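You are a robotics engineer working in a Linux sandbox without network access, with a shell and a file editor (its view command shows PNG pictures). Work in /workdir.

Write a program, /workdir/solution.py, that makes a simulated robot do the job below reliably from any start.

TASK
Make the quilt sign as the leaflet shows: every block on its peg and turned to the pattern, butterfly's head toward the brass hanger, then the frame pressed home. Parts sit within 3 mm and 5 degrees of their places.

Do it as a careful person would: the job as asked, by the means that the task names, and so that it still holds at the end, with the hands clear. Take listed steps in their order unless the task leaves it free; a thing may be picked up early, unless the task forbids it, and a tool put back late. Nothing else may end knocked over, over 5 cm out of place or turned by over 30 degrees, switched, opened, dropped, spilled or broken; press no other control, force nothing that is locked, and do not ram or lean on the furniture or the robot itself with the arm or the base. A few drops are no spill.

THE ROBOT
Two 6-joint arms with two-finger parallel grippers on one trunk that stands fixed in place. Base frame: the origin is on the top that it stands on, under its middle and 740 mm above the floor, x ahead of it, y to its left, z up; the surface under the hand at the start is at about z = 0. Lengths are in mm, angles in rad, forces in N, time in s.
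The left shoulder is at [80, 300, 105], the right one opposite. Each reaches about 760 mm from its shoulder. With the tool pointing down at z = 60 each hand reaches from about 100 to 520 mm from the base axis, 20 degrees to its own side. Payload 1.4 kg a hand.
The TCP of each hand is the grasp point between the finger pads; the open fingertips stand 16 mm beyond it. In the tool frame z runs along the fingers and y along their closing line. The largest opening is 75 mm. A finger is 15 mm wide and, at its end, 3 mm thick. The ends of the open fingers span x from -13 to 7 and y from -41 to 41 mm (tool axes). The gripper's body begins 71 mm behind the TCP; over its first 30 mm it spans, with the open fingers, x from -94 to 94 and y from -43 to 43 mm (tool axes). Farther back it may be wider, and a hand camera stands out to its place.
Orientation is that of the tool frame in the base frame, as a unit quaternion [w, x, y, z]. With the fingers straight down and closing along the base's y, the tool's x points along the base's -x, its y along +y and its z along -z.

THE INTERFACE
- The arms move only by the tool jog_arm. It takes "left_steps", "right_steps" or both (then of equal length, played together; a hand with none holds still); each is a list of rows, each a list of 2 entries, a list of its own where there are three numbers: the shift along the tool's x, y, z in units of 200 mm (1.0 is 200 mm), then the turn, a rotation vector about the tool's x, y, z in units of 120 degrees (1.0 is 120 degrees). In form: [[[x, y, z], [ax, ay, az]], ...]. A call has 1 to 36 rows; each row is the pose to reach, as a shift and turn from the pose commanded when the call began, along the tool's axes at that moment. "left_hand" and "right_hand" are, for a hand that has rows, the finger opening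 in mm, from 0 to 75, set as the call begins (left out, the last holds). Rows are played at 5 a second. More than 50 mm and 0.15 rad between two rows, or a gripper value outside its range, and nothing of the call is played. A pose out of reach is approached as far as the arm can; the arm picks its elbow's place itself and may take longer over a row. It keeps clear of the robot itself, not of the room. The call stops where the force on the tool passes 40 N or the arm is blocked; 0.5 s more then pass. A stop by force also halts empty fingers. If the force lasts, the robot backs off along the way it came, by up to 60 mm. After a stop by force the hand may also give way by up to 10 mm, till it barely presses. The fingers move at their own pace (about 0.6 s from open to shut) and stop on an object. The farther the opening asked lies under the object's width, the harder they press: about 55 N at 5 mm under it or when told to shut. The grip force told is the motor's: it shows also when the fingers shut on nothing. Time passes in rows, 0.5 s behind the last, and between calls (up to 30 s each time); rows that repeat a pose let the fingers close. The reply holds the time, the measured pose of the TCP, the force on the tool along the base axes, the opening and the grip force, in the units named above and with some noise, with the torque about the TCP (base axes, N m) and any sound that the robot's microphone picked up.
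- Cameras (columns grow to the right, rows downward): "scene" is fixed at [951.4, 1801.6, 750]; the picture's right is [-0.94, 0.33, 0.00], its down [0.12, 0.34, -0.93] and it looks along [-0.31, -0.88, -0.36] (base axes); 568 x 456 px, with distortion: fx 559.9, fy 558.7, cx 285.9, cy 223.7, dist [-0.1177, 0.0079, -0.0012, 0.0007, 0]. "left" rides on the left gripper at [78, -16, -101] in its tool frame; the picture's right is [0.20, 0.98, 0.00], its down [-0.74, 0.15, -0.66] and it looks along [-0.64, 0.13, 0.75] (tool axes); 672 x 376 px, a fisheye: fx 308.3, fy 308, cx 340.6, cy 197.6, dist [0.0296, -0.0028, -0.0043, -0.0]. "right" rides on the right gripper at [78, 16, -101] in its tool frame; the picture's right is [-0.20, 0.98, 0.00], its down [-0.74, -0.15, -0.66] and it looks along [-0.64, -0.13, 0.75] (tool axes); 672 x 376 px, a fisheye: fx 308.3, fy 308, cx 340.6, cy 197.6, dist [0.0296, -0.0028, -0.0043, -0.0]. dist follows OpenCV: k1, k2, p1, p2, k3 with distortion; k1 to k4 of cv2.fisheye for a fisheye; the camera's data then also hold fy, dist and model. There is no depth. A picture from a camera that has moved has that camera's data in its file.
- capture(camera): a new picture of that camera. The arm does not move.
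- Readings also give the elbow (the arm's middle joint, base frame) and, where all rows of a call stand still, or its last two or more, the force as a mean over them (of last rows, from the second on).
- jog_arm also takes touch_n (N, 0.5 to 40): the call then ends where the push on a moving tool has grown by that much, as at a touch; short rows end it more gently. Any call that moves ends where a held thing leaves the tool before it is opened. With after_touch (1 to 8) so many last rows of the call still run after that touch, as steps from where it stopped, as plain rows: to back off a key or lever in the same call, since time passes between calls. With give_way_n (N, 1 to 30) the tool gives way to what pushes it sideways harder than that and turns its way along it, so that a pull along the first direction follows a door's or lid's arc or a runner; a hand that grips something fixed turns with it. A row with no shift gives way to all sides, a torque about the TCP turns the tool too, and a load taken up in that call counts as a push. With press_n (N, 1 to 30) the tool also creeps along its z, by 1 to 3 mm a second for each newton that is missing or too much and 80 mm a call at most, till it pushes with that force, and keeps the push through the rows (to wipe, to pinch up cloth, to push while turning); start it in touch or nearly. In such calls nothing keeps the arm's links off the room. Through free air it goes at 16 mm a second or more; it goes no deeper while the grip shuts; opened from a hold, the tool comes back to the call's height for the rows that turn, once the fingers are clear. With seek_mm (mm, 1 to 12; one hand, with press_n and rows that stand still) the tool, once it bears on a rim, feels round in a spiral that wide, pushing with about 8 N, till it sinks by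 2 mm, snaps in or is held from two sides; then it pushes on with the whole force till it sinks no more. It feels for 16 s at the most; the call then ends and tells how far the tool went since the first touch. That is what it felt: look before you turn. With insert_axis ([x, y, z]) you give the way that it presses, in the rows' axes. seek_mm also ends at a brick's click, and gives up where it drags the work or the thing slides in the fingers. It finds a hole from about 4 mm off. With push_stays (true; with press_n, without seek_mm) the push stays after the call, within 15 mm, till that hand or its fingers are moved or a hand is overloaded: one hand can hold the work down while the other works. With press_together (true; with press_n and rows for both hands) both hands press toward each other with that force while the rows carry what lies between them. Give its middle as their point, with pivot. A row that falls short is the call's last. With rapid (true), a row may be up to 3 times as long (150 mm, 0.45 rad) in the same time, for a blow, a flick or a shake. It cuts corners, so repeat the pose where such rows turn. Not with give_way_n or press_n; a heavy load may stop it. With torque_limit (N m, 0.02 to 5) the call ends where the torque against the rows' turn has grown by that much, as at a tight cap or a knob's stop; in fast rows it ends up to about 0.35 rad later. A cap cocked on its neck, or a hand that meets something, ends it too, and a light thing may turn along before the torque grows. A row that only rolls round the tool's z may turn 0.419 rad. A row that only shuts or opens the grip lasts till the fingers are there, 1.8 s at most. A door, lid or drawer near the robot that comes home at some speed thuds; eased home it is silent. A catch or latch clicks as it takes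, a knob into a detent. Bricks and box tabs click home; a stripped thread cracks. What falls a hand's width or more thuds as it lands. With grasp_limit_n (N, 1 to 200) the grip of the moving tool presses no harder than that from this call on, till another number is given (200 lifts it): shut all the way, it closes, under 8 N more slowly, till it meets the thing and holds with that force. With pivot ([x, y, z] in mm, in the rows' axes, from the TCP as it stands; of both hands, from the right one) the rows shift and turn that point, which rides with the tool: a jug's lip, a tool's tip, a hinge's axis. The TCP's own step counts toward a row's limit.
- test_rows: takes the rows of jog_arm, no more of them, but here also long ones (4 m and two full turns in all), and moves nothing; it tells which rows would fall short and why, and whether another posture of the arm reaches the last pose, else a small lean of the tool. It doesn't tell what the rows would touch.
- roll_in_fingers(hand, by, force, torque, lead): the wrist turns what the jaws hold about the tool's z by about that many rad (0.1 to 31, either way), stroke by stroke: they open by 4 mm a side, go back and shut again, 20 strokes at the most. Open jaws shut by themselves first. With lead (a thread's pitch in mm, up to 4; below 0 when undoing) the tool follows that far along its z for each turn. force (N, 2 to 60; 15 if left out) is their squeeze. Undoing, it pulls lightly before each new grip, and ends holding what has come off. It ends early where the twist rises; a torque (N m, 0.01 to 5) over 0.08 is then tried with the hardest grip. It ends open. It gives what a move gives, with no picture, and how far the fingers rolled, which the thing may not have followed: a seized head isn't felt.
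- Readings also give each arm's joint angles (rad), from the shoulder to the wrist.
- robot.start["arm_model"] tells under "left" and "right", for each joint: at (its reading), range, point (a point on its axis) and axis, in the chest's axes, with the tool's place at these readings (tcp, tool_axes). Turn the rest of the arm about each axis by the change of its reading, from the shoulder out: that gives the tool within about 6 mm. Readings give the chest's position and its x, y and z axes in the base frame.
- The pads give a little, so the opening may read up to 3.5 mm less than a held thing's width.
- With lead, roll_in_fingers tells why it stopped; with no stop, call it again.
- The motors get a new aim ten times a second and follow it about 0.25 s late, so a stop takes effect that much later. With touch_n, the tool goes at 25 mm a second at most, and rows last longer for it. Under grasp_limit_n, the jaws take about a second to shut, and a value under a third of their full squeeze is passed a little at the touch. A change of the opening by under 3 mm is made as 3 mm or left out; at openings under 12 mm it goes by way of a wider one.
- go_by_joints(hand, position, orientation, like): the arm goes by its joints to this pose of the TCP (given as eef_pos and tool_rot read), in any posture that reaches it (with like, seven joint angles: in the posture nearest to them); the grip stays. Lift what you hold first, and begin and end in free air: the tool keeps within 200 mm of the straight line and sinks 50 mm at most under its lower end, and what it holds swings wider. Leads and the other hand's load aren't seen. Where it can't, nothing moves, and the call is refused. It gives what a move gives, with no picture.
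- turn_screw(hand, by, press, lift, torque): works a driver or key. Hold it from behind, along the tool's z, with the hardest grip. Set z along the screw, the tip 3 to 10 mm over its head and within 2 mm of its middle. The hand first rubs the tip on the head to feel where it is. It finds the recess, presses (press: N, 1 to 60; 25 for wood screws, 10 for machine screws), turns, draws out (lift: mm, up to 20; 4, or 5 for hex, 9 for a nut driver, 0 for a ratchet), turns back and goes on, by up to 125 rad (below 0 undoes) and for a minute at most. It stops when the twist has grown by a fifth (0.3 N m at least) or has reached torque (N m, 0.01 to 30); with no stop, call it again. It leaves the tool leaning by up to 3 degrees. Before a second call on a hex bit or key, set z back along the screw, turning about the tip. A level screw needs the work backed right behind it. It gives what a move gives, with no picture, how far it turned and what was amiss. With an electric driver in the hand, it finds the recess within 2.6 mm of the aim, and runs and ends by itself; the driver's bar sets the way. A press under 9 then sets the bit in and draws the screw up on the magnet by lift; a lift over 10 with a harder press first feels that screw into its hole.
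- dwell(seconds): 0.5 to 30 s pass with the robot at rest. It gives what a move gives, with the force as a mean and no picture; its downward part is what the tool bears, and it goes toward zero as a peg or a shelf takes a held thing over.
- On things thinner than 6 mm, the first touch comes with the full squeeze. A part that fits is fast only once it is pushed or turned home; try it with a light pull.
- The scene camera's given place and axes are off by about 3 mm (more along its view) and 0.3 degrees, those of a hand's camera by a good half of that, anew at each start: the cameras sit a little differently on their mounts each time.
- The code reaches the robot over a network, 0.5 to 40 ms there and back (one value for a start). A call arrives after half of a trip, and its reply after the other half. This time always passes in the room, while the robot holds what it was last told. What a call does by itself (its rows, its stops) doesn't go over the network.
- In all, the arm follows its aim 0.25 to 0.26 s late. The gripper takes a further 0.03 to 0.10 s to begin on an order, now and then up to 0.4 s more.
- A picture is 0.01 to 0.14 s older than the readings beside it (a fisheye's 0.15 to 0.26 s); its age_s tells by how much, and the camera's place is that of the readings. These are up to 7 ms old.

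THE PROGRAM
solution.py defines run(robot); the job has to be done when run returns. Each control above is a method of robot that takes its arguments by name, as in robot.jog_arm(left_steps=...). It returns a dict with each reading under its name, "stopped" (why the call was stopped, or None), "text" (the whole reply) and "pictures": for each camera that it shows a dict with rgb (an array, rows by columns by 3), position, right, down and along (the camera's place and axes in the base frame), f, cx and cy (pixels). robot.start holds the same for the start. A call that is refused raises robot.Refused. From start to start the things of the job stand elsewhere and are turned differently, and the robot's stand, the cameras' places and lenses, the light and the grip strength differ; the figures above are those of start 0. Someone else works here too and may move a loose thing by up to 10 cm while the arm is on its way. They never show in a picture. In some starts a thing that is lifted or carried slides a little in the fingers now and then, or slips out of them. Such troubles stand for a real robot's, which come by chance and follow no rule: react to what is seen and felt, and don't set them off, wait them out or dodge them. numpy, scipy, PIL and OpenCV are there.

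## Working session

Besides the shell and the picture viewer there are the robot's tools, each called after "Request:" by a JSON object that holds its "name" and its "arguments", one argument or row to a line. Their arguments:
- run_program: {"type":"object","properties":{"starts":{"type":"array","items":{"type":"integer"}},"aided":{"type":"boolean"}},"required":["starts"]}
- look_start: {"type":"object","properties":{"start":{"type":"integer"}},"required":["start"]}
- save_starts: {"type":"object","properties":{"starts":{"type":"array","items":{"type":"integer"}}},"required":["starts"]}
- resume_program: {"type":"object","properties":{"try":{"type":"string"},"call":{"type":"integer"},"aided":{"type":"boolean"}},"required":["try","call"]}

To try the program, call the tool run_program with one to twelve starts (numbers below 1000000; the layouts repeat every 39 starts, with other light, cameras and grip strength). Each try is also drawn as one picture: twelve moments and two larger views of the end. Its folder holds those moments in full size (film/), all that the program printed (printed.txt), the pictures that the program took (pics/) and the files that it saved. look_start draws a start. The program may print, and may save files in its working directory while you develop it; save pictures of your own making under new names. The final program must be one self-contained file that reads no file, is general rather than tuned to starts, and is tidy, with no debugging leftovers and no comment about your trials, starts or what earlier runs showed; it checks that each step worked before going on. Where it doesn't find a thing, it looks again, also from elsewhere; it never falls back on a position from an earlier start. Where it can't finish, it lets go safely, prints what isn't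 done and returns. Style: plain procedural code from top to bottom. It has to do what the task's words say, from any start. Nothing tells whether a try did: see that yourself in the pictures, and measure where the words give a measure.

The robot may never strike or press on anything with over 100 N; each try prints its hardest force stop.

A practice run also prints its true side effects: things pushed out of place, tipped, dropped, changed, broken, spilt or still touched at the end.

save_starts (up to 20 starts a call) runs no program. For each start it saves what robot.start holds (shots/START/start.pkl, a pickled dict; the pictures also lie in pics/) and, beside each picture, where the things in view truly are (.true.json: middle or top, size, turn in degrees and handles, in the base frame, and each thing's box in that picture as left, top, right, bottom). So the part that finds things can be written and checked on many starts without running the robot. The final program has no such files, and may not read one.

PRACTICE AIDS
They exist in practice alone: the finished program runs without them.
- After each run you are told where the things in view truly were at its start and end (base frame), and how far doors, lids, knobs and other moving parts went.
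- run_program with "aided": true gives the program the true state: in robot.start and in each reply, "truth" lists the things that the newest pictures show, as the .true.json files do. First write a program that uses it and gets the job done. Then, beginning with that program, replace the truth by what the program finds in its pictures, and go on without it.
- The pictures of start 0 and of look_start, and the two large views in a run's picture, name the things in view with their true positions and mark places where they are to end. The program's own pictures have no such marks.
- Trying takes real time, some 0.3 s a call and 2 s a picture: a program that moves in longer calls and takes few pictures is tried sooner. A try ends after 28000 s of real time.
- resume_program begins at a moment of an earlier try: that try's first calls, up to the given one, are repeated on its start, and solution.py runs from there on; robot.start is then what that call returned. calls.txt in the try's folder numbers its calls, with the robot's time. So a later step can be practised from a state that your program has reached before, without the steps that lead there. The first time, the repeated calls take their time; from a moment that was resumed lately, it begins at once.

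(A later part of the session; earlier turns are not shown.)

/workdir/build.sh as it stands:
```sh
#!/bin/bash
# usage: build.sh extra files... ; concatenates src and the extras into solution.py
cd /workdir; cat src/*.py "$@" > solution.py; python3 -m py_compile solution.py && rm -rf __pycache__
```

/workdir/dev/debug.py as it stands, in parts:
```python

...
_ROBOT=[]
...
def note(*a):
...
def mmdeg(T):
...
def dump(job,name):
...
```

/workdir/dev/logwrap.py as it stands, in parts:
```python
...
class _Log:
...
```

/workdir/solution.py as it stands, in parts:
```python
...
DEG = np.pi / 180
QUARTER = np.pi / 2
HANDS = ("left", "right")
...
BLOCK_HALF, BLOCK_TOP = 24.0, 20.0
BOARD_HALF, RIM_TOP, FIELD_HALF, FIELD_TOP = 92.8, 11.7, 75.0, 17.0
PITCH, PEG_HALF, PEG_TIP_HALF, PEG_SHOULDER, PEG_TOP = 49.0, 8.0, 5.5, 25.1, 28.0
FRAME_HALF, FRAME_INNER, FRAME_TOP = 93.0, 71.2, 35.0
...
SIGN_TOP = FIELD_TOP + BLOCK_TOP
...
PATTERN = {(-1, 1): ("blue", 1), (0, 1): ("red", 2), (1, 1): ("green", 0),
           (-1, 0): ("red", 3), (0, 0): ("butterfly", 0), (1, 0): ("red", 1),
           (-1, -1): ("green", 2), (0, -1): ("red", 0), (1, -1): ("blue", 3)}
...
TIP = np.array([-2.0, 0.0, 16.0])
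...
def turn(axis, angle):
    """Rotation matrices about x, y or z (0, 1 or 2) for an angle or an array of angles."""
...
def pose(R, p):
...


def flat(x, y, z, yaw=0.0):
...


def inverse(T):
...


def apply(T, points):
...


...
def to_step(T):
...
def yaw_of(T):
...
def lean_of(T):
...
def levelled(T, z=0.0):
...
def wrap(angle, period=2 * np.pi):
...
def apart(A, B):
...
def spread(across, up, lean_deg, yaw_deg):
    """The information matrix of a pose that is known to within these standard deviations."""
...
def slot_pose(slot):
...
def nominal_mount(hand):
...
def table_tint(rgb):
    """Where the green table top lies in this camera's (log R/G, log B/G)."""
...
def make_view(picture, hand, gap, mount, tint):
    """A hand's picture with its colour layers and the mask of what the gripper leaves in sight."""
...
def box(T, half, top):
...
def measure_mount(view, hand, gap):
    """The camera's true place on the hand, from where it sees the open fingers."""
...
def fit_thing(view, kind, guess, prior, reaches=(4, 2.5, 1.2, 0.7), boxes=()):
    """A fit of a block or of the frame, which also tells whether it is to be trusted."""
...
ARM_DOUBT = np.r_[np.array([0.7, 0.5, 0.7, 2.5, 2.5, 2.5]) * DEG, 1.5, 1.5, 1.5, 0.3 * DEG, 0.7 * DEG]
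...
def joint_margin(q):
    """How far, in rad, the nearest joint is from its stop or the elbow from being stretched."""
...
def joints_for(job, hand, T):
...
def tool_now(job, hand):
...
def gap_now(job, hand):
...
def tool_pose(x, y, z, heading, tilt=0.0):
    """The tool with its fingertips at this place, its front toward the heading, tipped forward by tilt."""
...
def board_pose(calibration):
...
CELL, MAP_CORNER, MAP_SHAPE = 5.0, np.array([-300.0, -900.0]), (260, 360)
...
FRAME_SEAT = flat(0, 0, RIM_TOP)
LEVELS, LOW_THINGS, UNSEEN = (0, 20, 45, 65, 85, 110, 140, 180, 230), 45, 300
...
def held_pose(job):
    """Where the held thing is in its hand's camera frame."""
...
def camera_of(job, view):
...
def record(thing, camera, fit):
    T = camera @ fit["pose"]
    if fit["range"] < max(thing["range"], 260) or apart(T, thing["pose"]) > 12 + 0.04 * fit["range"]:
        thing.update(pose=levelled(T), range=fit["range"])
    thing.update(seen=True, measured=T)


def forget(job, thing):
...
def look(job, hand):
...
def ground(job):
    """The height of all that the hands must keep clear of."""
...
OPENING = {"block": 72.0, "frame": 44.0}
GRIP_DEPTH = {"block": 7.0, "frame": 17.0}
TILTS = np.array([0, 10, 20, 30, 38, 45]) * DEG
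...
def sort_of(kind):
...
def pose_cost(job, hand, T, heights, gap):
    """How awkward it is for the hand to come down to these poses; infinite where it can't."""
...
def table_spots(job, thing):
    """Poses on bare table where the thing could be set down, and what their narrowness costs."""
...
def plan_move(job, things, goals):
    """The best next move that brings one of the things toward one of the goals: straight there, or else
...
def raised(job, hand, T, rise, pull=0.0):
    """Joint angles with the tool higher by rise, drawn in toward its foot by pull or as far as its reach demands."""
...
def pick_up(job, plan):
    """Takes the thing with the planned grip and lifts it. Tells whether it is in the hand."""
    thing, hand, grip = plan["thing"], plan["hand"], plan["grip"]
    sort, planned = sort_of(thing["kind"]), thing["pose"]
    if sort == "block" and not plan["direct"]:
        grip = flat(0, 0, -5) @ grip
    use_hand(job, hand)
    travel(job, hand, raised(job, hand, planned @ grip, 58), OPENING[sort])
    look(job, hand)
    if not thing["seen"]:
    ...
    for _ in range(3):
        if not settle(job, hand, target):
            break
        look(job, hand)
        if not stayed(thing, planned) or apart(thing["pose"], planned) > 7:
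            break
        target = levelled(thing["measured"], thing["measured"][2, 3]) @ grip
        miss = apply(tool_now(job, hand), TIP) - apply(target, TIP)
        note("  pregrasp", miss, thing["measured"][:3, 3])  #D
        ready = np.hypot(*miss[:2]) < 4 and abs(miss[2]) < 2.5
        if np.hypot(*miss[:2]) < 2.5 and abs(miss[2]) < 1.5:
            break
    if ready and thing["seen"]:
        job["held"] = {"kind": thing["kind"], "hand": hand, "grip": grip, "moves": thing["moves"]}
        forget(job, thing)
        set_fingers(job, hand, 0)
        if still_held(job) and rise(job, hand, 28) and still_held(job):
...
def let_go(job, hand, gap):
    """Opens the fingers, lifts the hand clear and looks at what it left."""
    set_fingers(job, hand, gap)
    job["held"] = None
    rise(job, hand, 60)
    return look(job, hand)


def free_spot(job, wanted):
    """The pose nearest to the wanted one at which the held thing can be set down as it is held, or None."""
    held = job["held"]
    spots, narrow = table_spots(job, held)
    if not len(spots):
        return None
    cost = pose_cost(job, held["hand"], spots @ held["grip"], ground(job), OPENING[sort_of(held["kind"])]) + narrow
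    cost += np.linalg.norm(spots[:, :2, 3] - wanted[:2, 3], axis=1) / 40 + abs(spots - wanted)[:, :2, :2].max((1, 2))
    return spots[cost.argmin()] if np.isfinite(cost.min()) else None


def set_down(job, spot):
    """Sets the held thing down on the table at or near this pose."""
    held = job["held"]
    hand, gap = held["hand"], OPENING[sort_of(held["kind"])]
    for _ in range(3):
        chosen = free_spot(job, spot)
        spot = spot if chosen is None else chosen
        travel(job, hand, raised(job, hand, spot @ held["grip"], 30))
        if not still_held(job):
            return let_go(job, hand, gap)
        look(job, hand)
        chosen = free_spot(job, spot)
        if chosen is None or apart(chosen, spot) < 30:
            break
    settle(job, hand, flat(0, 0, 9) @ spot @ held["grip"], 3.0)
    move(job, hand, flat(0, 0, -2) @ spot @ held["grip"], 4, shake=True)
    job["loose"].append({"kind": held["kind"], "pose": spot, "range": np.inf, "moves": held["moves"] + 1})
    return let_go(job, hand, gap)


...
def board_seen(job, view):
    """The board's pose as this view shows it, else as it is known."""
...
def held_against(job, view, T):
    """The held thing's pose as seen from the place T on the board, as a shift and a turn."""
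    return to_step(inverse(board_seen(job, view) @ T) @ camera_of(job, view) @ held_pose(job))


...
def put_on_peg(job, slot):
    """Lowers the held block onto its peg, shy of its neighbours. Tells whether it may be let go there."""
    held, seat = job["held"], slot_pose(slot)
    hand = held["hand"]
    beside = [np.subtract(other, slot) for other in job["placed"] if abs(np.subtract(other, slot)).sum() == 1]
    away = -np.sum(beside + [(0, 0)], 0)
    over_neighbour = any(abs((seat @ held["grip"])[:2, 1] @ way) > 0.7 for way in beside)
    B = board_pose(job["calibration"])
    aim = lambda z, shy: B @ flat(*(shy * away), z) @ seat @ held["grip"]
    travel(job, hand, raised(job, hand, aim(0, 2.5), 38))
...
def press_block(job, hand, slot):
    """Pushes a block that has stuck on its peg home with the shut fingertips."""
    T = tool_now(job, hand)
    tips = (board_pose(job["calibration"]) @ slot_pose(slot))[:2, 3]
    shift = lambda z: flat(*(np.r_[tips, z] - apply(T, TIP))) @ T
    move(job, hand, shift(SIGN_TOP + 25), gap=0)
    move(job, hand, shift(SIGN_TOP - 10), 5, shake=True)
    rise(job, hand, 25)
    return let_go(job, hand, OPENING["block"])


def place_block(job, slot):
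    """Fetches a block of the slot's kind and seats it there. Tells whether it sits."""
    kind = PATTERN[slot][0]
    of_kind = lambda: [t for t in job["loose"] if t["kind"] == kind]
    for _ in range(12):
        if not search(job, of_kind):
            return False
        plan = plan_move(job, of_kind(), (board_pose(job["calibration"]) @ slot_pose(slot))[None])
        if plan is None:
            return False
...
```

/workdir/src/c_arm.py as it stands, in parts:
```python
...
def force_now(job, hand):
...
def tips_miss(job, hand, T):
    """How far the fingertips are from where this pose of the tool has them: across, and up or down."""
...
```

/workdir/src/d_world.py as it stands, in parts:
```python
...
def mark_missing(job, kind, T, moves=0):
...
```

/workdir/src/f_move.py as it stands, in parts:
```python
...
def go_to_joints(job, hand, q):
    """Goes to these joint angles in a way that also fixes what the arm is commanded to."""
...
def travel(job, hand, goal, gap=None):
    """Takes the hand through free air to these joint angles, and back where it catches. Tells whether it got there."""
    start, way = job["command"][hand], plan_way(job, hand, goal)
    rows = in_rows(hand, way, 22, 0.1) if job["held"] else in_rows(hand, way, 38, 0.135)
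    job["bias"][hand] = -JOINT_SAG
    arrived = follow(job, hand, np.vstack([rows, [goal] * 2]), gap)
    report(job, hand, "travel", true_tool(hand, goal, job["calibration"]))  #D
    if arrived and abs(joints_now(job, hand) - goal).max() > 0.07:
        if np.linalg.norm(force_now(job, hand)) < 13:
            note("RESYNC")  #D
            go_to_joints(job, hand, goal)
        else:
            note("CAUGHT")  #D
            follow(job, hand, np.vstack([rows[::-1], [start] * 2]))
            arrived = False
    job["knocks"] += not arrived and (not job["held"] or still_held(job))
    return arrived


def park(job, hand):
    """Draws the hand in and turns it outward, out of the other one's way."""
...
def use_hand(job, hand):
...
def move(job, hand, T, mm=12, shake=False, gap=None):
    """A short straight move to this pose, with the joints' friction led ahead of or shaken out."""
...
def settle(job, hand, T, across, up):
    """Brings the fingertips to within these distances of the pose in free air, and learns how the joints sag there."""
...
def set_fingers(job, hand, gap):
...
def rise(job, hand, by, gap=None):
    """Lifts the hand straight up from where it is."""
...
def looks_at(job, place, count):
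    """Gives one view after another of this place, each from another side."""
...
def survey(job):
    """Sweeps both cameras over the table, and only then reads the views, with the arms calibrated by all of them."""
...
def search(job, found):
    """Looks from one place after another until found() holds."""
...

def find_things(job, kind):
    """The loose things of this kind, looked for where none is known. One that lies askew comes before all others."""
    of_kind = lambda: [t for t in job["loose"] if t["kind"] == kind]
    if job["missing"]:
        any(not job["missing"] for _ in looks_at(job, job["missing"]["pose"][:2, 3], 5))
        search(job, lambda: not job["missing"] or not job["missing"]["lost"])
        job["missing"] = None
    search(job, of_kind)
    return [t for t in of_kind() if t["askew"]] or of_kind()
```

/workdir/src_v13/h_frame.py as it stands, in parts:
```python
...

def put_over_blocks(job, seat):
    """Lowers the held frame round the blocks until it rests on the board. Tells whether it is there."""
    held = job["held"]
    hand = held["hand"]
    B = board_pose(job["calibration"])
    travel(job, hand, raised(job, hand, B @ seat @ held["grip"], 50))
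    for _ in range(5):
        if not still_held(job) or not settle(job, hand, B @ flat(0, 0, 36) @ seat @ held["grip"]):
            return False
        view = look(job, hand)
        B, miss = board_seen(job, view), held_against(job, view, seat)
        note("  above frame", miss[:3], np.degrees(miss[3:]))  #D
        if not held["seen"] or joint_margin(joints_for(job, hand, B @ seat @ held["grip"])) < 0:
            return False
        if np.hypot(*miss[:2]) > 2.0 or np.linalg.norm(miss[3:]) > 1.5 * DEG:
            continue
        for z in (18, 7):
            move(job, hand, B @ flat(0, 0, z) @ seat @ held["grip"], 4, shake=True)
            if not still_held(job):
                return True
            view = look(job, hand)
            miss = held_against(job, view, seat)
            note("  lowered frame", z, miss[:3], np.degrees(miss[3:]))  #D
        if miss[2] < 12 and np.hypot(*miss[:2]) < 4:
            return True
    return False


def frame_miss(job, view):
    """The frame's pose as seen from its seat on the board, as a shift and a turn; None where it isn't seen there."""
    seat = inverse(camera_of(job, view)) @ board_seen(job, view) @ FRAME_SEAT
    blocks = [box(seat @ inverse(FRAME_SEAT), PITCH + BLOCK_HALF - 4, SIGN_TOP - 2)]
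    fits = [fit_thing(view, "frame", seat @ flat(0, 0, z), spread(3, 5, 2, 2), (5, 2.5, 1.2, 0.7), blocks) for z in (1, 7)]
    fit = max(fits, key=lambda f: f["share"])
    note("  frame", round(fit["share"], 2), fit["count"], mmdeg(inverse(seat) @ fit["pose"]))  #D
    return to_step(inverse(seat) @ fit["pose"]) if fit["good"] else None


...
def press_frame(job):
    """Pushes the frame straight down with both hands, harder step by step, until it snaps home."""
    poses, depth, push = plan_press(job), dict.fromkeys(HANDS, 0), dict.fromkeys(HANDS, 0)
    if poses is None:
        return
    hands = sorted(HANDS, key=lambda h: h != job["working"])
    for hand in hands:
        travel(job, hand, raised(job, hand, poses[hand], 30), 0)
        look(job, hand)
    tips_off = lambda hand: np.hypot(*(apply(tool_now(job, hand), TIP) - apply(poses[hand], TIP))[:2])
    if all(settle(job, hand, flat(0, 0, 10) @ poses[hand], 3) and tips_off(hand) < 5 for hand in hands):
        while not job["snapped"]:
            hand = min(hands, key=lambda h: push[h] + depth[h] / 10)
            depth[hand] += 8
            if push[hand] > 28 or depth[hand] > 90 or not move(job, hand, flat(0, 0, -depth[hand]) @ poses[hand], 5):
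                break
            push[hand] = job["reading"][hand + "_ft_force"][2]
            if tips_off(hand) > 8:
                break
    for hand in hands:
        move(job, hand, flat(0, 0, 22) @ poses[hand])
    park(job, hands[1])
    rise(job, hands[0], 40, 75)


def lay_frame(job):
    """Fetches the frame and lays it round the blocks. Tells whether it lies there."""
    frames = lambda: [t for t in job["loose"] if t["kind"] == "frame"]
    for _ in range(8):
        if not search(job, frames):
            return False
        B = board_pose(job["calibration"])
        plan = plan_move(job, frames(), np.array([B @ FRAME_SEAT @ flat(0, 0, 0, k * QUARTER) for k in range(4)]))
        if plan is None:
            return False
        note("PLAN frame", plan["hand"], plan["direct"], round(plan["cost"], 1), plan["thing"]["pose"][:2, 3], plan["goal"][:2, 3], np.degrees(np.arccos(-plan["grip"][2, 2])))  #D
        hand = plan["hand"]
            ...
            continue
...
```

```bash
cd /workdir && python3 - <<'E'
p='src/f_move.py'; s=open(p).read()
old=s[s.index('def find_things('):]
new='''def all_known(job, kind):
    wanted = [PATTERN[slot][0] for slot in PATTERN if slot not in job["placed"]] + ["frame"]
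    return sum(t["kind"] == kind for t in job["loose"]) >= wanted.count(kind)


def find_things(job, kind):
    """The loose things of this kind, looked for where none is known. One that lies askew comes before all others."""
    of_kind = lambda: [t for t in job["loose"] if t["kind"] == kind]
    if job["missing"]:
        for _ in looks_at(job, job["missing"]["pose"][:2, 3], 5):
            if not job["missing"]:
                break
        search(job, lambda: not job["missing"] or all_known(job, kind))
        job["missing"] = None
    search(job, of_kind)
    return [t for t in of_kind() if t["askew"]] or of_kind()
'''
s=s.replace(old,new)
open(p,'w').write(s)
E
cat > src/g_work.py <<'E'

# ---------------------------------------------------------------- taking and setting down

HELD_GAP = {"block": (42, 52), "frame": (14, 25)}
GRIP_SLACK = {"block": np.array([2.5, 1.6]), "frame": np.array([4.0, 3.0])}


def lose_hold(job):
    """The held thing counts as missing from now on, till a picture shows where it has come to lie."""
    held, job["held"] = job["held"], None
    if held:
        mark_missing(job, held["kind"], tool_now(job, held["hand"]) @ inverse(held["grip"]), held["moves"])


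def still_held(job):
    if job["held"]:
        low, high = HELD_GAP[sort_of(job["held"]["kind"])]
        if not low < gap_now(job, job["held"]["hand"]) < high:
            note("LOST", job["held"]["kind"])  #D
            lose_hold(job)
    return job["held"] is not None


def let_go(job, hand, gap):
    """Opens the fingers, lifts the hand clear and looks at what it left."""
    set_fingers(job, hand, gap)
    lose_hold(job)
    rise(job, hand, 65)
    return look(job, hand)


def stayed(thing, planned, within):
    return thing["seen"] and apart(thing["pose"], planned) < within and abs(yaw_of(inverse(planned) @ thing["pose"])) < 10 * DEG


def reach_round(job, hand, thing, grip):
    """Brings the open fingers down on both sides of the thing. Tells whether they stand right to take it."""
    sort, planned = sort_of(thing["kind"]), thing["pose"]
    target, slack = planned @ grip, GRIP_SLACK[sort]
    if not settle(job, hand, flat(0, 0, GRIP_DEPTH[sort] + 15) @ target, 3.5, 7):
        return False
    for leeway in (1, 1.2, 1.6, 1.6):
        if not settle(job, hand, target, *slack):
            return False
        look(job, hand)
        if not stayed(thing, planned, 7):
            return False
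        target = thing["measured"] @ grip
        note("  pregrasp", tips_miss(job, hand, target), thing["measured"][:3, 3])  #D
        if (tips_miss(job, hand, target) < leeway * slack).all():
            return True
    return False


def pick_up(job, plan):
    """Takes the thing with the planned grip and lifts it. Tells whether it is in the hand."""
    thing, hand, grip = plan["thing"], plan["hand"], plan["grip"]
    kind, sort, planned = thing["kind"], sort_of(thing["kind"]), thing["pose"]
    if sort == "block" and not plan["direct"]:
        grip = flat(0, 0, -3) @ grip
    use_hand(job, hand)
    travel(job, hand, raised(job, hand, planned @ grip, 58), OPENING[sort])
    look(job, hand)
    if stayed(thing, planned, 25):
        if reach_round(job, hand, thing, grip):
            job["held"] = {"kind": kind, "hand": hand, "grip": grip, "moves": thing["moves"]}
            forget(job, thing)
            set_fingers(job, hand, 0)
            if still_held(job) and rise(job, hand, 28 + DROOP[sort]) and still_held(job):
                look(job, hand)
                if job["held"]["seen"]:
                    return True
                move(job, hand, thing["measured"] @ grip)
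        let_go(job, hand, OPENING[sort])
    if not thing["seen"] or stayed(thing, planned, 7):
        job["failed"].append(planned @ grip)
    if not thing["seen"]:
        forget(job, thing)
        if not all_known(job, kind):
            mark_missing(job, kind, planned, thing["moves"])
    return False


def free_spot(job, wanted):
    """The pose nearest to the wanted one at which the held thing can be set down as it is held, or None."""
    held = job["held"]
    spots, narrow = table_spots(job, held)
    if not len(spots):
        return None
    cost = pose_cost(job, held["hand"], spots @ held["grip"], ground(job), OPENING[sort_of(held["kind"])]) + narrow
    cost += np.linalg.norm(spots[:, :2, 3] - wanted[:2, 3], axis=1) / 40 + abs(spots - wanted)[:, :2, :2].max((1, 2))
    return spots[cost.argmin()] if np.isfinite(cost.min()) else None


def set_down(job, spot):
    """Sets the held thing down on the table at or near this pose."""
    held, spot = job["held"], levelled(spot)
    hand, sort = held["hand"], sort_of(held["kind"])
    held["moves"] += 1
    for attempt in range(4):
        chosen = free_spot(job, spot)
        if attempt and arrived and (chosen is None or apart(chosen, spot) < 30):
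            break
        spot = spot if chosen is None else chosen
        arrived = travel(job, hand, raised(job, hand, spot @ held["grip"], 26 + DROOP[sort]))
        if not still_held(job):
            break
        look(job, hand)
    if still_held(job) and settle(job, hand, flat(0, 0, 6 + DROOP[sort] / 2) @ spot @ held["grip"], 5, 4) and still_held(job):
        move(job, hand, flat(0, 0, -2) @ spot @ held["grip"], 4, shake=True)
    let_go(job, hand, OPENING[sort])


def put_back(job, plan):
    """Ends an attempt that went wrong, with the thing back on the table if it is still in the hand."""
    if still_held(job) and rise(job, plan["hand"], 20 + DROOP[sort_of(job["held"]["kind"])]) and still_held(job):
        set_down(job, plan["thing"]["pose"])
    else:
        let_go(job, plan["hand"], OPENING[sort_of(plan["thing"]["kind"])])


def fetch(job, kind, seats):
    """Gets a thing of this kind into a hand, held so that it can go to one of these seats. Gives the plan, or None."""
    for _ in range(12):
        things = find_things(job, kind)
        plan = plan_move(job, things, board_pose(job["calibration"]) @ seats) if things else None
        if plan is None:
            return None
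        note("PLAN", kind, plan["hand"], plan["direct"], round(plan["cost"], 1), plan["thing"]["pose"][:2, 3], plan["goal"][:2, 3], np.degrees(np.arccos(-plan["grip"][2, 2])), plan["thing"]["askew"])  #D
        if pick_up(job, plan):
            if plan["direct"]:
                return plan
            set_down(job, plan["goal"])
    return None


def lying_at(job, kind, seat, turns):
    """Whether a thing of this kind was found lying on this seat of the board. It then counts as loose no more."""
    for thing in find_things(job, kind):
        T = inverse(board_pose(job["calibration"]) @ seat) @ thing["pose"]
        if np.hypot(*T[:2, 3]) < 5 and T[2, 3] < 7 and abs(wrap(yaw_of(T), 2 * np.pi / turns)) < 6 * DEG:
            forget(job, thing)
            return True
    return False


# ---------------------------------------------------------------- the blocks

def held_against(job, view, T):
    """The held thing's pose as seen from the place T on the board, as a shift and a turn."""
    return to_step(inverse(board_seen(job, view) @ T) @ camera_of(job, view) @ held_pose(job))


def tip_depth(grip):
    """How far under the held block's top the fingertips reach."""
    return BLOCK_TOP - apply(grip, TIP + [[x, y, 0] for x in (-4, 4) for y in (-10, 10)])[:, 2].min() - 1.3


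def put_on_peg(job, slot):
    """Lowers the held block onto its peg, shy of its neighbours. Tells whether it may be let go there."""
    held, seat = job["held"], slot_pose(slot)
    hand, B = held["hand"], board_pose(job["calibration"])
    beside = [np.subtract(other, slot) for other in job["placed"] if abs(np.subtract(other, slot)).sum() == 1]
    away = -np.sum(beside + [(0, 0)], 0)
    over_neighbour = any(abs((seat @ held["grip"])[:2, 1] @ way) > 0.7 for way in beside)
    place = lambda z, shy: flat(*(shy * away), z) @ seat
    if not any(travel(job, hand, raised(job, hand, B @ place(0, 2.5) @ held["grip"], 42)) or not job["held"] for _ in range(2)):
        return False
    for _ in range(5):
        if not still_held(job) or not settle(job, hand, B @ place(28, 2.5) @ held["grip"], 3, 4.5) or not still_held(job):
            return False
        view = look(job, hand)
        B, miss = board_seen(job, view), held_against(job, view, place(0, 2.5))
        note("  above", slot, miss[:3], np.degrees(miss[3:]))  #D
        if not held["seen"] or joint_margin(joints_for(job, hand, B @ seat @ held["grip"])) < 0:
            return False
        if np.hypot(*miss[:2]) > 4 or np.linalg.norm(miss[3:]) > 2.5 * DEG:
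            continue
        lowest = np.clip(tip_depth(held["grip"]) - 0.7, 1.5, 5) if over_neighbour else 1.5
        if not move(job, hand, B @ place(15, 2) @ held["grip"], 4, shake=True):
            continue
        for push in (0, 4):
            move(job, hand, B @ place(lowest - push, 0.4) @ held["grip"], 4, shake=True)
            if not still_held(job):
                return False
            miss = held_against(job, look(job, hand), seat)
            note("  lowered", slot, lowest, miss[:3], np.degrees(miss[3:]))  #D
            if miss[2] < PEG_TOP - FIELD_TOP - 2.5 and np.hypot(*miss[:2]) < 3:
                return True
            if miss[2] > PEG_TOP - FIELD_TOP + 2 or np.hypot(*miss[:2]) > 2:
                break
    return False


def check_block(job, view, slot):
    """How far the block on this peg stands proud, or None where it isn't seen there."""
    seat = inverse(camera_of(job, view)) @ board_seen(job, view) @ slot_pose(slot)
    others = [box(seat @ inverse(slot_pose(slot)) @ T, BLOCK_HALF - 2, BLOCK_TOP - 1.5)
              for other, T in job["placed"].items() if other != slot]
    fits = [fit_thing(view, PATTERN[slot][0], seat @ flat(0, 0, z), spread(0.3, 3, 2, 1.5), (2.5, 1.2, 0.7), others)
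            for z in (0, 6)]
    fit = max(fits, key=lambda f: f["share"])
    note("  check", slot, [(round(f["share"], 2), f["count"], round(f["face"], 2), mmdeg(inverse(seat) @ f["pose"])) for f in fits])  #D
    if fit["share"] < 0.6 or fit["face"] < 0.7:
        return None
    T = inverse(seat) @ fit["pose"]
    return T[2, 3] + BLOCK_HALF * lean_of(T) / 2


def press_block(job, slot):
    """Pushes a block that has stuck on its peg home with the shut fingertips."""
    x, y = (board_pose(job["calibration"]) @ slot_pose(slot))[:2, 3]
    headings, tilts = (a.ravel() for a in np.meshgrid(np.arange(0, 360, 20) * DEG, TILTS[:5]))
    T = tool_pose(x, y, SIGN_TOP + 6, headings, tilts)
    costs = np.array([pose_cost(job, hand, T, ground(job), 0) + 4 * tilts + 2 * (hand != job["working"]) for hand in HANDS])
    h, k = np.unravel_index(costs.argmin(), costs.shape)
    hand = HANDS[h]
    use_hand(job, hand)
    note("PUSH")  #D
    if np.isfinite(costs.min()) and travel(job, hand, raised(job, hand, T[k], 30), 0) and settle(job, hand, flat(0, 0, 10) @ T[k], 4, 5):
        move(job, hand, flat(0, 0, -20) @ T[k], 5, shake=True)
    rise(job, hand, 25)
    return let_go(job, hand, OPENING["block"])


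def block_sits(job, view, slot):
    """Whether the block sits home on its peg, pushed down where needed. If not, it counts as missing."""
    proud = check_block(job, view, slot)
    for limit in (2.5, 4):
        if proud is not None and proud > limit:
            proud = check_block(job, press_block(job, slot), slot)
    if proud is None or proud > 4:
        del job["placed"][slot]
        mark_missing(job, PATTERN[slot][0], board_pose(job["calibration"]) @ slot_pose(slot))
    return slot in job["placed"]


def place_block(job, slot):
    """Fetches a block of the slot's kind and seats it there. Tells whether it sits."""
    kind, seat = PATTERN[slot][0], slot_pose(slot)
    note("SLOT", slot)  #D
    for _ in range(7):
        if lying_at(job, kind, seat, 1):
            job["placed"][slot] = seat
            view = look(job, job["working"])
        else:
            plan = fetch(job, kind, seat[None])
            if plan is None:
                return False
            if not put_on_peg(job, slot):
                put_back(job, plan)
                continue
            job["placed"][slot], job["held"] = seat, None
            view = let_go(job, plan["hand"], 57)
        if block_sits(job, view, slot):
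            return True
    return False


def doubtful_slots(job):
    """The slots whose blocks no view of the whole sign shows home and turned to the pattern."""
    slots = list(job["placed"])
    for view in looks_at(job, board_pose(job["calibration"])[:2, 3], 4):
        prouds = [check_block(job, view, slot) for slot in slots]
        slots = [slot for slot, proud in zip(slots, prouds) if proud is None or proud > 3]
        if not slots:
            break
    return slots
E
python3 - <<'E'
p='/workdir/src/h_frame.py'; s=open(p).read()
old=s[s.index('def put_over_blocks('):s.index('def frame_miss(')]
new='''def put_over_blocks(job, seat):
    """Lowers the held frame round the blocks until it is just over the board. Tells whether it may be let go there."""
    held = job["held"]
    hand, B = held["hand"], board_pose(job["calibration"])
    if not any(travel(job, hand, raised(job, hand, B @ seat @ held["grip"], 62)) or not job["held"] for _ in range(2)):
        return False
    for _ in range(6):
        if not still_held(job) or not settle(job, hand, B @ flat(0, 0, 42) @ seat @ held["grip"], 2, 4) or not still_held(job):
            return False
        view = look(job, hand)
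        B, miss = board_seen(job, view), held_against(job, view, seat)
        note("  above frame", miss[:3], np.degrees(miss[3:]))  #D
        if not held["seen"] or joint_margin(joints_for(job, hand, B @ seat @ held["grip"])) < 0:
            return False
        if np.hypot(*miss[:2]) > 2.5 or np.linalg.norm(miss[3:]) > 1.5 * DEG:
            continue
        for z in (18, 7):
            move(job, hand, B @ flat(0, 0, z) @ seat @ held["grip"], 4, shake=True)
            if not still_held(job):
                return False
        miss = held_against(job, look(job, hand), seat)
        note("  lowered frame", miss[:3], np.degrees(miss[3:]))  #D
        if miss[2] < 13 and np.hypot(*miss[:2]) < 4:
            return True
    return False


'''
s=s.replace(old,new)
s=s.replace('''    tips_off = lambda hand: np.hypot(*(apply(tool_now(job, hand), TIP) - apply(poses[hand], TIP))[:2])
    if all(settle(job, hand, flat(0, 0, 10) @ poses[hand], 3) and tips_off(hand) < 5 for hand in hands):''','''    tips_off = lambda hand: tips_miss(job, hand, poses[hand])[0]
    if all(settle(job, hand, flat(0, 0, 10) @ poses[hand], 2.5, 4) and tips_off(hand) < 5 for hand in hands):''')
s=s.replace('push[hand] = job["reading"][hand + "_ft_force"][2]','push[hand] = force_now(job, hand)[2]')
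old=s[s.index('def lay_frame('):]
new='''def frame_lies(job, view, proud):
    """Whether the frame lies round the blocks, at most so far over its seat."""
    miss = frame_miss(job, view)
    if miss is None:
        misses = (frame_miss(job, other) for other in looks_at(job, board_pose(job["calibration"])[:2, 3], 3))
        miss = next((m for m in misses if m is not None), None)
    return miss is not None and np.hypot(*miss[:2]) < 4 and miss[2] + FRAME_HALF * np.hypot(*miss[3:5]) / 2 < proud


def place_frame(job):
    """Fetches the frame, lays it round the blocks and presses it home. Tells whether it snapped in."""
    seats = np.array([FRAME_SEAT @ flat(0, 0, 0, k * QUARTER) for k in range(4)])
    note("SLOT", "frame")  #D
    for _ in range(6):
        job["snapped"] = False
        if lying_at(job, "frame", FRAME_SEAT, 4):
            job["frame_on"] = True
            view = look(job, job["working"])
        else:
            plan = fetch(job, "frame", seats)
            if plan is None:
                return False
            if not put_over_blocks(job, inverse(board_pose(job["calibration"])) @ plan["goal"]):
                put_back(job, plan)
                continue
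            job["frame_on"], job["held"] = True, None
            view = let_go(job, plan["hand"], 36)
        dump(job, "frame")  #D
        if frame_lies(job, view, 12):
            for _ in range(3):
                if not job["snapped"]:
                    press_frame(job)
            if frame_lies(job, look(job, job["working"]), 5) or job["snapped"]:
                return job["snapped"]
        job["frame_on"] = False
        mark_missing(job, "frame", board_pose(job["calibration"]) @ FRAME_SEAT)
    return False
'''
s=s.replace(old,new)
open(p,'w').write(s)
E
cat > src/z_run.py <<'E'

# ---------------------------------------------------------------- the job

def begin(robot):
    """The program's knowledge at the start: the cameras' tints and places on the hands, and nothing of the table."""
    job = {"robot": robot, "reading": robot.start, "command": {}, "tint": {}, "mount": {}, "bias": {},
           "calibration": np.zeros(25), "doubt": np.diag(np.r_[ARM_DOUBT, ARM_DOUBT, 100, 100, 1] ** 2),
           "heights": np.full(MAP_SHAPE, UNSEEN), "loose": [], "placed": {}, "failed": [], "knocks": 0,
           "board_found": False, "frame_on": False, "snapped": False, "held": None, "missing": None, "working": None}
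    for hand in HANDS:
        picture, gap = robot.start["pictures"][hand], gap_now(job, hand)
        job["tint"][hand] = table_tint(picture["rgb"])
        view = make_view(picture, hand, gap, nominal_mount(hand), job["tint"][hand])
        job["mount"][hand] = measure_mount(view, hand, gap)[0]
    for hand in HANDS:
        go_to_joints(job, hand, raised(job, hand, tool_now(job, hand), 45))
    return job


def make_sign(job):
    """Works through the leaflet's steps. Gives what could not be done, or None."""
    survey(job)
    dump(job, "survey")  #D
    if not search(job, lambda: job["board_found"]):
        return "the board and its hanger were not found, so nothing was put together"
    for slot, (kind, _) in PATTERN.items():
        if not place_block(job, slot):
            return f"the {kind} block of row {2 - slot[1]}, column {2 + slot[0]} and all steps after it"
    note("SLOT", "all")  #D
    for slot in doubtful_slots(job):
        note("DOUBT", slot)  #D
        view = next(looks_at(job, (board_pose(job["calibration"]) @ slot_pose(slot))[:2, 3], 1), None) or look(job, job["working"])
        if not block_sits(job, view, slot) and not place_block(job, slot):
            return f"the block of row {2 - slot[1]}, column {2 + slot[0]} is not home, and the frame is not on"
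    dump(job, "blocks")  #D
    if not place_frame(job):
        return "the frame was not heard to snap home" if job["frame_on"] else "the frame is not on the sign"
    return None


def run(robot):
    robot = _Log(robot)  #D
    _ROBOT.append(robot)  #D
    job = begin(robot)
    undone = make_sign(job)
    park(job, job["working"])
    print("Not done: " + undone + "." if undone else "The quilt sign is made.")
E
cat > dev/dig.py <<'E'
import sys,re,glob
for d in sys.argv[1:]:
  for dd in sorted(glob.glob('/workdir/runs/'+d+'*')):
    print('==',dd.split('/')[-1]); line=''; last=None
    for l in open(dd+'/notes.txt'):
        w=l.split(); n=w[0]; tag=w[1]
        if tag=='SLOT': print(line); line=f"{n} {''.join(w[2:])}"
        elif tag=='PLAN':
            m=re.match(r'\d+ PLAN (\w+) (\w+) (\w+) (\S+) \[(.*?)\] \[(.*?)\] (\S+) (\w+)',l)
            line+=f" |{n} {m[1][:2]} {m[2][0]}{float(m[7]):.0f}{'' if m[3]=='True' else '>'}{'~' if m[8]=='True' else ''} c{float(m[4]):.0f} {','.join(str(round(float(x))) for x in m[5].split())}: "
        elif tag=='pregrasp': line+='p'
        elif tag=='grip': line+='' if ' True ' in l else f' GRIP?{n} '
        elif tag=='above': line+='a'
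        elif tag=='lowered': line+='L'+str(round(float(re.findall(r'\[(.*?)\]',l)[0].split()[2])))
        elif tag=='check': line+='k'
        elif tag=='fingers': line+=' f'+str(round(float(re.search(r'gap (\S+)',l)[1])))+' '
        elif tag=='frame': line+=' fr'+w[2]
        elif tag=='MISSING': line+=f" M{n}{'-' if l.strip().endswith('[]') else '+'}"
        elif tag=='SEARCH': line+='s'
        elif tag.isupper() and tag!='DUMP': line+=f' {tag}@{n}'
        if 'STOP' in l: line+=f' STOP{n}'
        if 'heard' in l: line+=' '+re.search(r'heard: ([^\']*)',l)[1][:12]+f'@{n}'
        if 'out of reach' in l: line+=f' SHORT{n}'
    print(line)
E
./build.sh dev/logwrap.py dev/debug.py; python3 -m pyflakes solution.py 2>/dev/null | head
```

```text
(no output)
```

Request:
{"name": "run_program", "arguments": {
  "starts": [2,8,14,16,17,18],
  "aided": true
}}

```text
start 2: the program ran to its end; ended at 612 s after 277 calls; force stops 0; side effects: none; picture: runs/016_start2/film.png
truly, at the start (base frame, mm): blue quilt block middle [288.0, 345.0, 10.0], turned 24.0 degrees; red quilt block middle [434.0, 235.0, 10.0], turned 81.0 degrees; green quilt block middle [406.0, 344.0, 10.0], turned -119.0 degrees; red quilt block middle [99.0, 116.0, 10.0], turned 38.0 degrees; butterfly block middle [507.0, 391.0, 10.0], turned 135.0 degrees; red quilt block middle [211.0, -84.0, 10.0], turned -108.0 degrees; green quilt block middle [298.0, -170.0, 10.0], turned 33.0 degrees; red quilt block middle [516.0, 169.0, 10.0], turned 94.0 degrees; blue quilt block middle [588.0, 220.0, 10.0], turned 94.0 degrees; quilt sign frame middle [468.0, -46.0, 17.0], turned -29.0 degrees; red enamel paint can middle [304.0, -346.0, 37.0], turned -136.0 degrees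; quilt sign board middle [298.0, 127.0, 14.0], turned -135.0 degrees; blue enamel paint can middle [223.0, -400.0, 37.0], turned -148.0 degrees; green enamel paint can middle [173.0, -484.0, 37.0], turned -119.0 degrees; daisy spinner leaflet middle [743.0, -319.0, 133.0], turned 45.0 degrees; quilt sign leaflet middle [804.0, 183.0, 133.0], turned -139.0 degrees
truly, at the end (base frame, mm): blue quilt block middle [355.0, 138.0, 27.0], turned -44.0 degrees; red quilt block middle [321.0, 104.0, 27.0], turned 45.0 degrees; green quilt block middle [287.0, 69.0, 27.0], turned -135.0 degrees; red quilt block middle [252.0, 104.0, 27.0], turned -45.0 degrees; butterfly block middle [287.0, 138.0, 27.0], turned -135.0 degrees; red quilt block middle [321.0, 173.0, 27.0], turned 135.0 degrees; green quilt block middle [286.0, 207.0, 27.0], turned 45.0 degrees; red quilt block middle [252.0, 172.0, 27.0], turned -135.0 degrees; blue quilt block middle [218.0, 138.0, 27.0], turned 135.0 degrees; quilt sign frame middle [286.0, 138.0, 30.0], turned 45.0 degrees; green enamel paint can middle [173.0, -484.0, 37.0], turned -119.0 degrees; blue enamel paint can middle [223.0, -400.0, 37.0], turned -148.0 degrees; red enamel paint can middle [304.0, -346.0, 37.0], turned -136.0 degrees; clay pot middle [297.0, -693.0, 55.0], turned 45.0 degrees; quilt sign board middle [298.0, 127.0, 14.0], turned -135.0 degrees
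The quilt sign is made.

start 8: the program ran to its end; ended at 736 s after 324 calls; force stops 0; side effects: none; picture: runs/016_start8/film.png
truly, at the start (base frame, mm): blue quilt block middle [430.0, 197.0, 10.0], turned 70.0 degrees; red quilt block middle [407.0, -10.0, 10.0], turned 93.0 degrees; green quilt block middle [166.0, 197.0, 10.0], turned 99.0 degrees; red quilt block middle [341.0, -373.0, 10.0], turned 122.0 degrees; butterfly block middle [82.0, -55.0, 10.0], turned 87.0 degrees; red quilt block middle [611.0, -348.0, 10.0], turned 67.0 degrees; green quilt block middle [370.0, -476.0, 10.0], turned -74.0 degrees; red quilt block middle [296.0, 69.0, 10.0], turned -59.0 degrees; blue quilt block middle [463.0, 92.0, 10.0], turned 164.0 degrees; quilt sign frame middle [608.0, -159.0, 17.0], turned -3.0 degrees; quilt sign board middle [321.0, -150.0, 14.0], turned -90.0 degrees; quilt sign leaflet middle [659.0, 227.0, 133.0], turned -88.0 degrees; red enamel paint can middle [660.0, -480.0, 37.0], turned -91.0 degrees; blue enamel paint can middle [640.0, -575.0, 37.0], turned -103.0 degrees
truly, at the end (base frame, mm): blue quilt block middle [354.0, -102.0, 27.0], turned 0.0 degrees; red quilt block middle [354.0, -150.0, 27.0], turned 89.0 degrees; green quilt block middle [256.0, -101.0, 27.0], turned 89.0 degrees; red quilt block middle [305.0, -199.0, 27.0], turned 0.0 degrees; butterfly block middle [305.0, -150.0, 27.0], turned -90.0 degrees; red quilt block middle [256.0, -150.0, 27.0], turned -90.0 degrees; green quilt block middle [354.0, -199.0, 27.0], turned -89.0 degrees; red quilt block middle [305.0, -101.0, 27.0], turned 180.0 degrees; blue quilt block middle [256.0, -199.0, 27.0], turned -180.0 degrees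; quilt sign frame middle [305.0, -150.0, 30.0], turned 90.0 degrees; quilt sign board middle [321.0, -150.0, 14.0], turned -90.0 degrees
The quilt sign is made.

start 14: the program ran to its end; ended at 671 s after 303 calls; force stops 0; side effects: none; picture: runs/016_start14/film.png
truly, at the start (base frame, mm): blue quilt block middle [462.0, 171.0, 10.0], turned 133.0 degrees; red quilt block middle [153.0, 27.0, 10.0], turned 159.0 degrees; green quilt block middle [204.0, 124.0, 10.0], turned 48.0 degrees; red quilt block middle [390.0, -272.0, 10.0], turned 174.0 degrees; butterfly block middle [326.0, 56.0, 10.0], turned 44.0 degrees; red quilt block middle [376.0, -347.0, 10.0], turned -89.0 degrees; green quilt block middle [476.0, -125.0, 10.0], turned 5.0 degrees; red quilt block middle [313.0, 135.0, 10.0], turned -105.0 degrees; blue quilt block middle [475.0, 0.0, 10.0], turned 170.0 degrees; quilt sign frame middle [651.0, -79.0, 17.0], turned 27.0 degrees; quilt sign leaflet middle [621.0, 317.0, 133.0], turned -89.0 degrees; quilt sign board middle [321.0, -100.0, 14.0], turned -90.0 degrees; red enamel paint can middle [660.0, -430.0, 37.0], turned -91.0 degrees; green enamel paint can middle [665.0, -620.0, 37.0], turned -74.0 degrees
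truly, at the end (base frame, mm): blue quilt block middle [256.0, -149.0, 27.0], turned -180.0 degrees; red quilt block middle [304.0, -51.0, 27.0], turned -180.0 degrees; green quilt block middle [255.0, -51.0, 27.0], turned 90.0 degrees; red quilt block middle [353.0, -100.0, 27.0], turned 90.0 degrees; butterfly block middle [305.0, -100.0, 27.0], turned -90.0 degrees; red quilt block middle [305.0, -149.0, 27.0], turned 0.0 degrees; green quilt block middle [353.0, -149.0, 27.0], turned -90.0 degrees; red quilt block middle [255.0, -100.0, 27.0], turned -90.0 degrees; blue quilt block middle [353.0, -51.0, 27.0], turned 1.0 degrees; quilt sign frame middle [305.0, -100.0, 30.0], turned 90.0 degrees; quilt sign board middle [321.0, -100.0, 14.0], turned -90.0 degrees; quilt sign leaflet middle [621.0, 317.0, 133.0], turned -89.0 degrees
The quilt sign is made.

start 16: the program ran to its end; ended at 758 s after 340 calls; force stops 4, the hardest at 40 N; side effects: none; picture: runs/016_start16/film.png
truly, at the start (base frame, mm): blue quilt block middle [194.0, 245.0, 10.0], turned 176.0 degrees; red quilt block middle [290.0, 72.0, 10.0], turned 46.0 degrees; green quilt block middle [300.0, 223.0, 10.0], turned 83.0 degrees; red quilt block middle [553.0, -405.0, 10.0], turned -68.0 degrees; butterfly block middle [382.0, 148.0, 10.0], turned -49.0 degrees; red quilt block middle [367.0, -427.0, 10.0], turned -123.0 degrees; green quilt block middle [456.0, -308.0, 10.0], turned -7.0 degrees; red quilt block middle [143.0, 79.0, 10.0], turned 91.0 degrees; blue quilt block middle [111.0, -33.0, 10.0], turned 18.0 degrees; quilt sign frame middle [602.0, -31.0, 17.0], turned -49.0 degrees; quilt sign leaflet middle [589.0, 365.0, 133.0],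 turned -90.0 degrees; quilt sign board middle [321.0, -100.0, 14.0], turned -90.0 degrees; red enamel paint can middle [660.0, -430.0, 37.0], turned -91.0 degrees; blue enamel paint can middle [640.0, -525.0, 37.0], turned -103.0 degrees; green enamel paint can middle [665.0, -620.0, 37.0], turned -74.0 degrees
truly, at the end (base frame, mm): blue quilt block middle [355.0, -51.0, 27.0], turned 0.0 degrees; red quilt block middle [354.0, -99.0, 27.0], turned 91.0 degrees; green quilt block middle [256.0, -50.0, 27.0], turned 90.0 degrees; butterfly block middle [305.0, -100.0, 27.0], turned -90.0 degrees; red quilt block middle [306.0, -149.0, 27.0], turned 0.0 degrees; green quilt block middle [354.0, -148.0, 27.0], turned -90.0 degrees; blue quilt block middle [256.0, -149.0, 27.0], turned -178.0 degrees; quilt sign frame middle [602.0, -31.0, 17.0], turned -49.0 degrees; quilt sign board middle [321.0, -100.0, 14.0], turned -90.0 degrees; quilt sign leaflet middle [589.0, 365.0, 133.0], turned -90.0 degrees
Not done: the frame is not on the sign.

start 17: the program ran to its end; ended at 567 s after 259 calls; force stops 0; side effects: none; picture: runs/016_start17/film.png
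truly, at the start (base frame, mm): blue quilt block middle [286.0, 380.0, 10.0], turned 82.0 degrees; red quilt block middle [619.0, 519.0, 10.0], turned 67.0 degrees; green quilt block middle [497.0, 470.0, 10.0], turned -26.0 degrees; red quilt block middle [323.0, -22.0, 10.0], turned 166.0 degrees; butterfly block middle [482.0, 329.0, 10.0], turned -101.0 degrees; red quilt block middle [256.0, -88.0, 10.0], turned -22.0 degrees; green quilt block middle [180.0, 73.0, 10.0], turned -172.0 degrees; red quilt block middle [355.0, 433.0, 10.0], turned 149.0 degrees; blue quilt block middle [577.0, 305.0, 10.0], turned 37.0 degrees; quilt sign frame middle [591.0, 2.0, 17.0], turned -52.0 degrees; red enamel paint can middle [375.0, -276.0, 37.0], turned -136.0 degrees; blue enamel paint can middle [293.0, -329.0, 37.0], turned -148.0 degrees; green enamel paint can middle [244.0, -414.0, 37.0], turned -119.0 degrees; clay pot middle [368.0, -622.0, 55.0], turned 45.0 degrees; daisy spinner leaflet middle [814.0, -248.0, 133.0], turned 45.0 degrees
truly, at the end (base frame, mm): blue quilt block middle [426.0, 209.0, 27.0], turned -45.0 degrees; red quilt block middle [322.0, 243.0, 27.0], turned -135.0 degrees; green quilt block middle [357.0, 277.0, 27.0], turned 45.0 degrees; red quilt block middle [391.0, 243.0, 27.0], turned 135.0 degrees; butterfly block middle [357.0, 208.0, 27.0], turned -135.0 degrees; red quilt block middle [322.0, 174.0, 27.0], turned -45.0 degrees; green quilt block middle [357.0, 139.0, 27.0], turned -135.0 degrees; red quilt block middle [391.0, 174.0, 27.0], turned 45.0 degrees; blue quilt block middle [288.0, 208.0, 27.0], turned 135.0 degrees; quilt sign frame middle [357.0, 209.0, 30.0], turned -135.0 degrees; green enamel paint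 can middle [244.0, -414.0, 37.0], turned -119.0 degrees; blue enamel paint can middle [293.0, -329.0, 37.0], turned -148.0 degrees; red enamel paint can middle [375.0, -276.0, 37.0], turned -136.0 degrees; clay pot middle [368.0, -622.0, 55.0], turned 45.0 degrees; quilt sign board middle [368.0, 197.0, 14.0], turned -135.0 degrees
The quilt sign is made.

start 18: the program ran to its end; ended at 564 s after 249 calls; force stops 0; side effects: none; picture: runs/016_start18/film.png
truly, at the start (base frame, mm): blue quilt block middle [612.0, 32.0, 10.0], turned -145.0 degrees; red quilt block middle [418.0, 320.0, 10.0], turned 61.0 degrees; green quilt block middle [454.0, 215.0, 10.0], turned 33.0 degrees; red quilt block middle [125.0, 10.0, 10.0], turned 31.0 degrees; butterfly block middle [379.0, 416.0, 10.0], turned -81.0 degrees; red quilt block middle [144.0, -84.0, 10.0], turned 26.0 degrees; green quilt block middle [240.0, -5.0, 10.0], turned -45.0 degrees; red quilt block middle [489.0, 73.0, 10.0], turned 167.0 degrees; blue quilt block middle [512.0, 266.0, 10.0], turned -66.0 degrees; quilt sign frame middle [424.0, -151.0, 17.0], turned -73.0 degrees; red enamel paint can middle [304.0, -346.0, 37.0], turned -136.0 degrees; quilt sign board middle [298.0, 127.0, 14.0], turned -135.0 degrees; blue enamel paint can middle [223.0, -400.0, 37.0], turned -148.0 degrees; green enamel paint can middle [173.0, -484.0, 37.0], turned -119.0 degrees; daisy spinner leaflet middle [743.0, -319.0, 133.0], turned 45.0 degrees; quilt sign leaflet middle [781.0, 266.0, 133.0], turned -127.0 degrees
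truly, at the end (base frame, mm): blue quilt block middle [151.0, 8.0, 10.0], turned -114.0 degrees; red quilt block middle [321.0, 172.0, 27.0], turned 135.0 degrees; green quilt block middle [287.0, 207.0, 27.0], turned 45.0 degrees; red quilt block middle [322.0, 103.0, 27.0], turned 45.0 degrees; butterfly block middle [287.0, 137.0, 27.0], turned -135.0 degrees; red quilt block middle [252.0, 103.0, 27.0], turned -45.0 degrees; green quilt block middle [287.0, 68.0, 27.0], turned -135.0 degrees; red quilt block middle [252.0, 173.0, 27.0], turned -135.0 degrees; blue quilt block middle [356.0, 138.0, 27.0], turned -44.0 degrees; quilt sign frame middle [424.0, -151.0, 17.0], turned -73.0 degrees; red enamel paint can middle [304.0, -346.0, 37.0], turned -136.0 degrees; blue enamel paint can middle [223.0, -400.0, 37.0], turned -148.0 degrees; green enamel paint can middle [173.0, -484.0, 37.0], turned -119.0 degrees; quilt sign board middle [298.0, 126.0, 14.0], turned -135.0 degrees; clay pot middle [297.0, -693.0, 55.0], turned 45.0 degrees
Not done: the blue block of row 3, column 3 and all steps after it.
```

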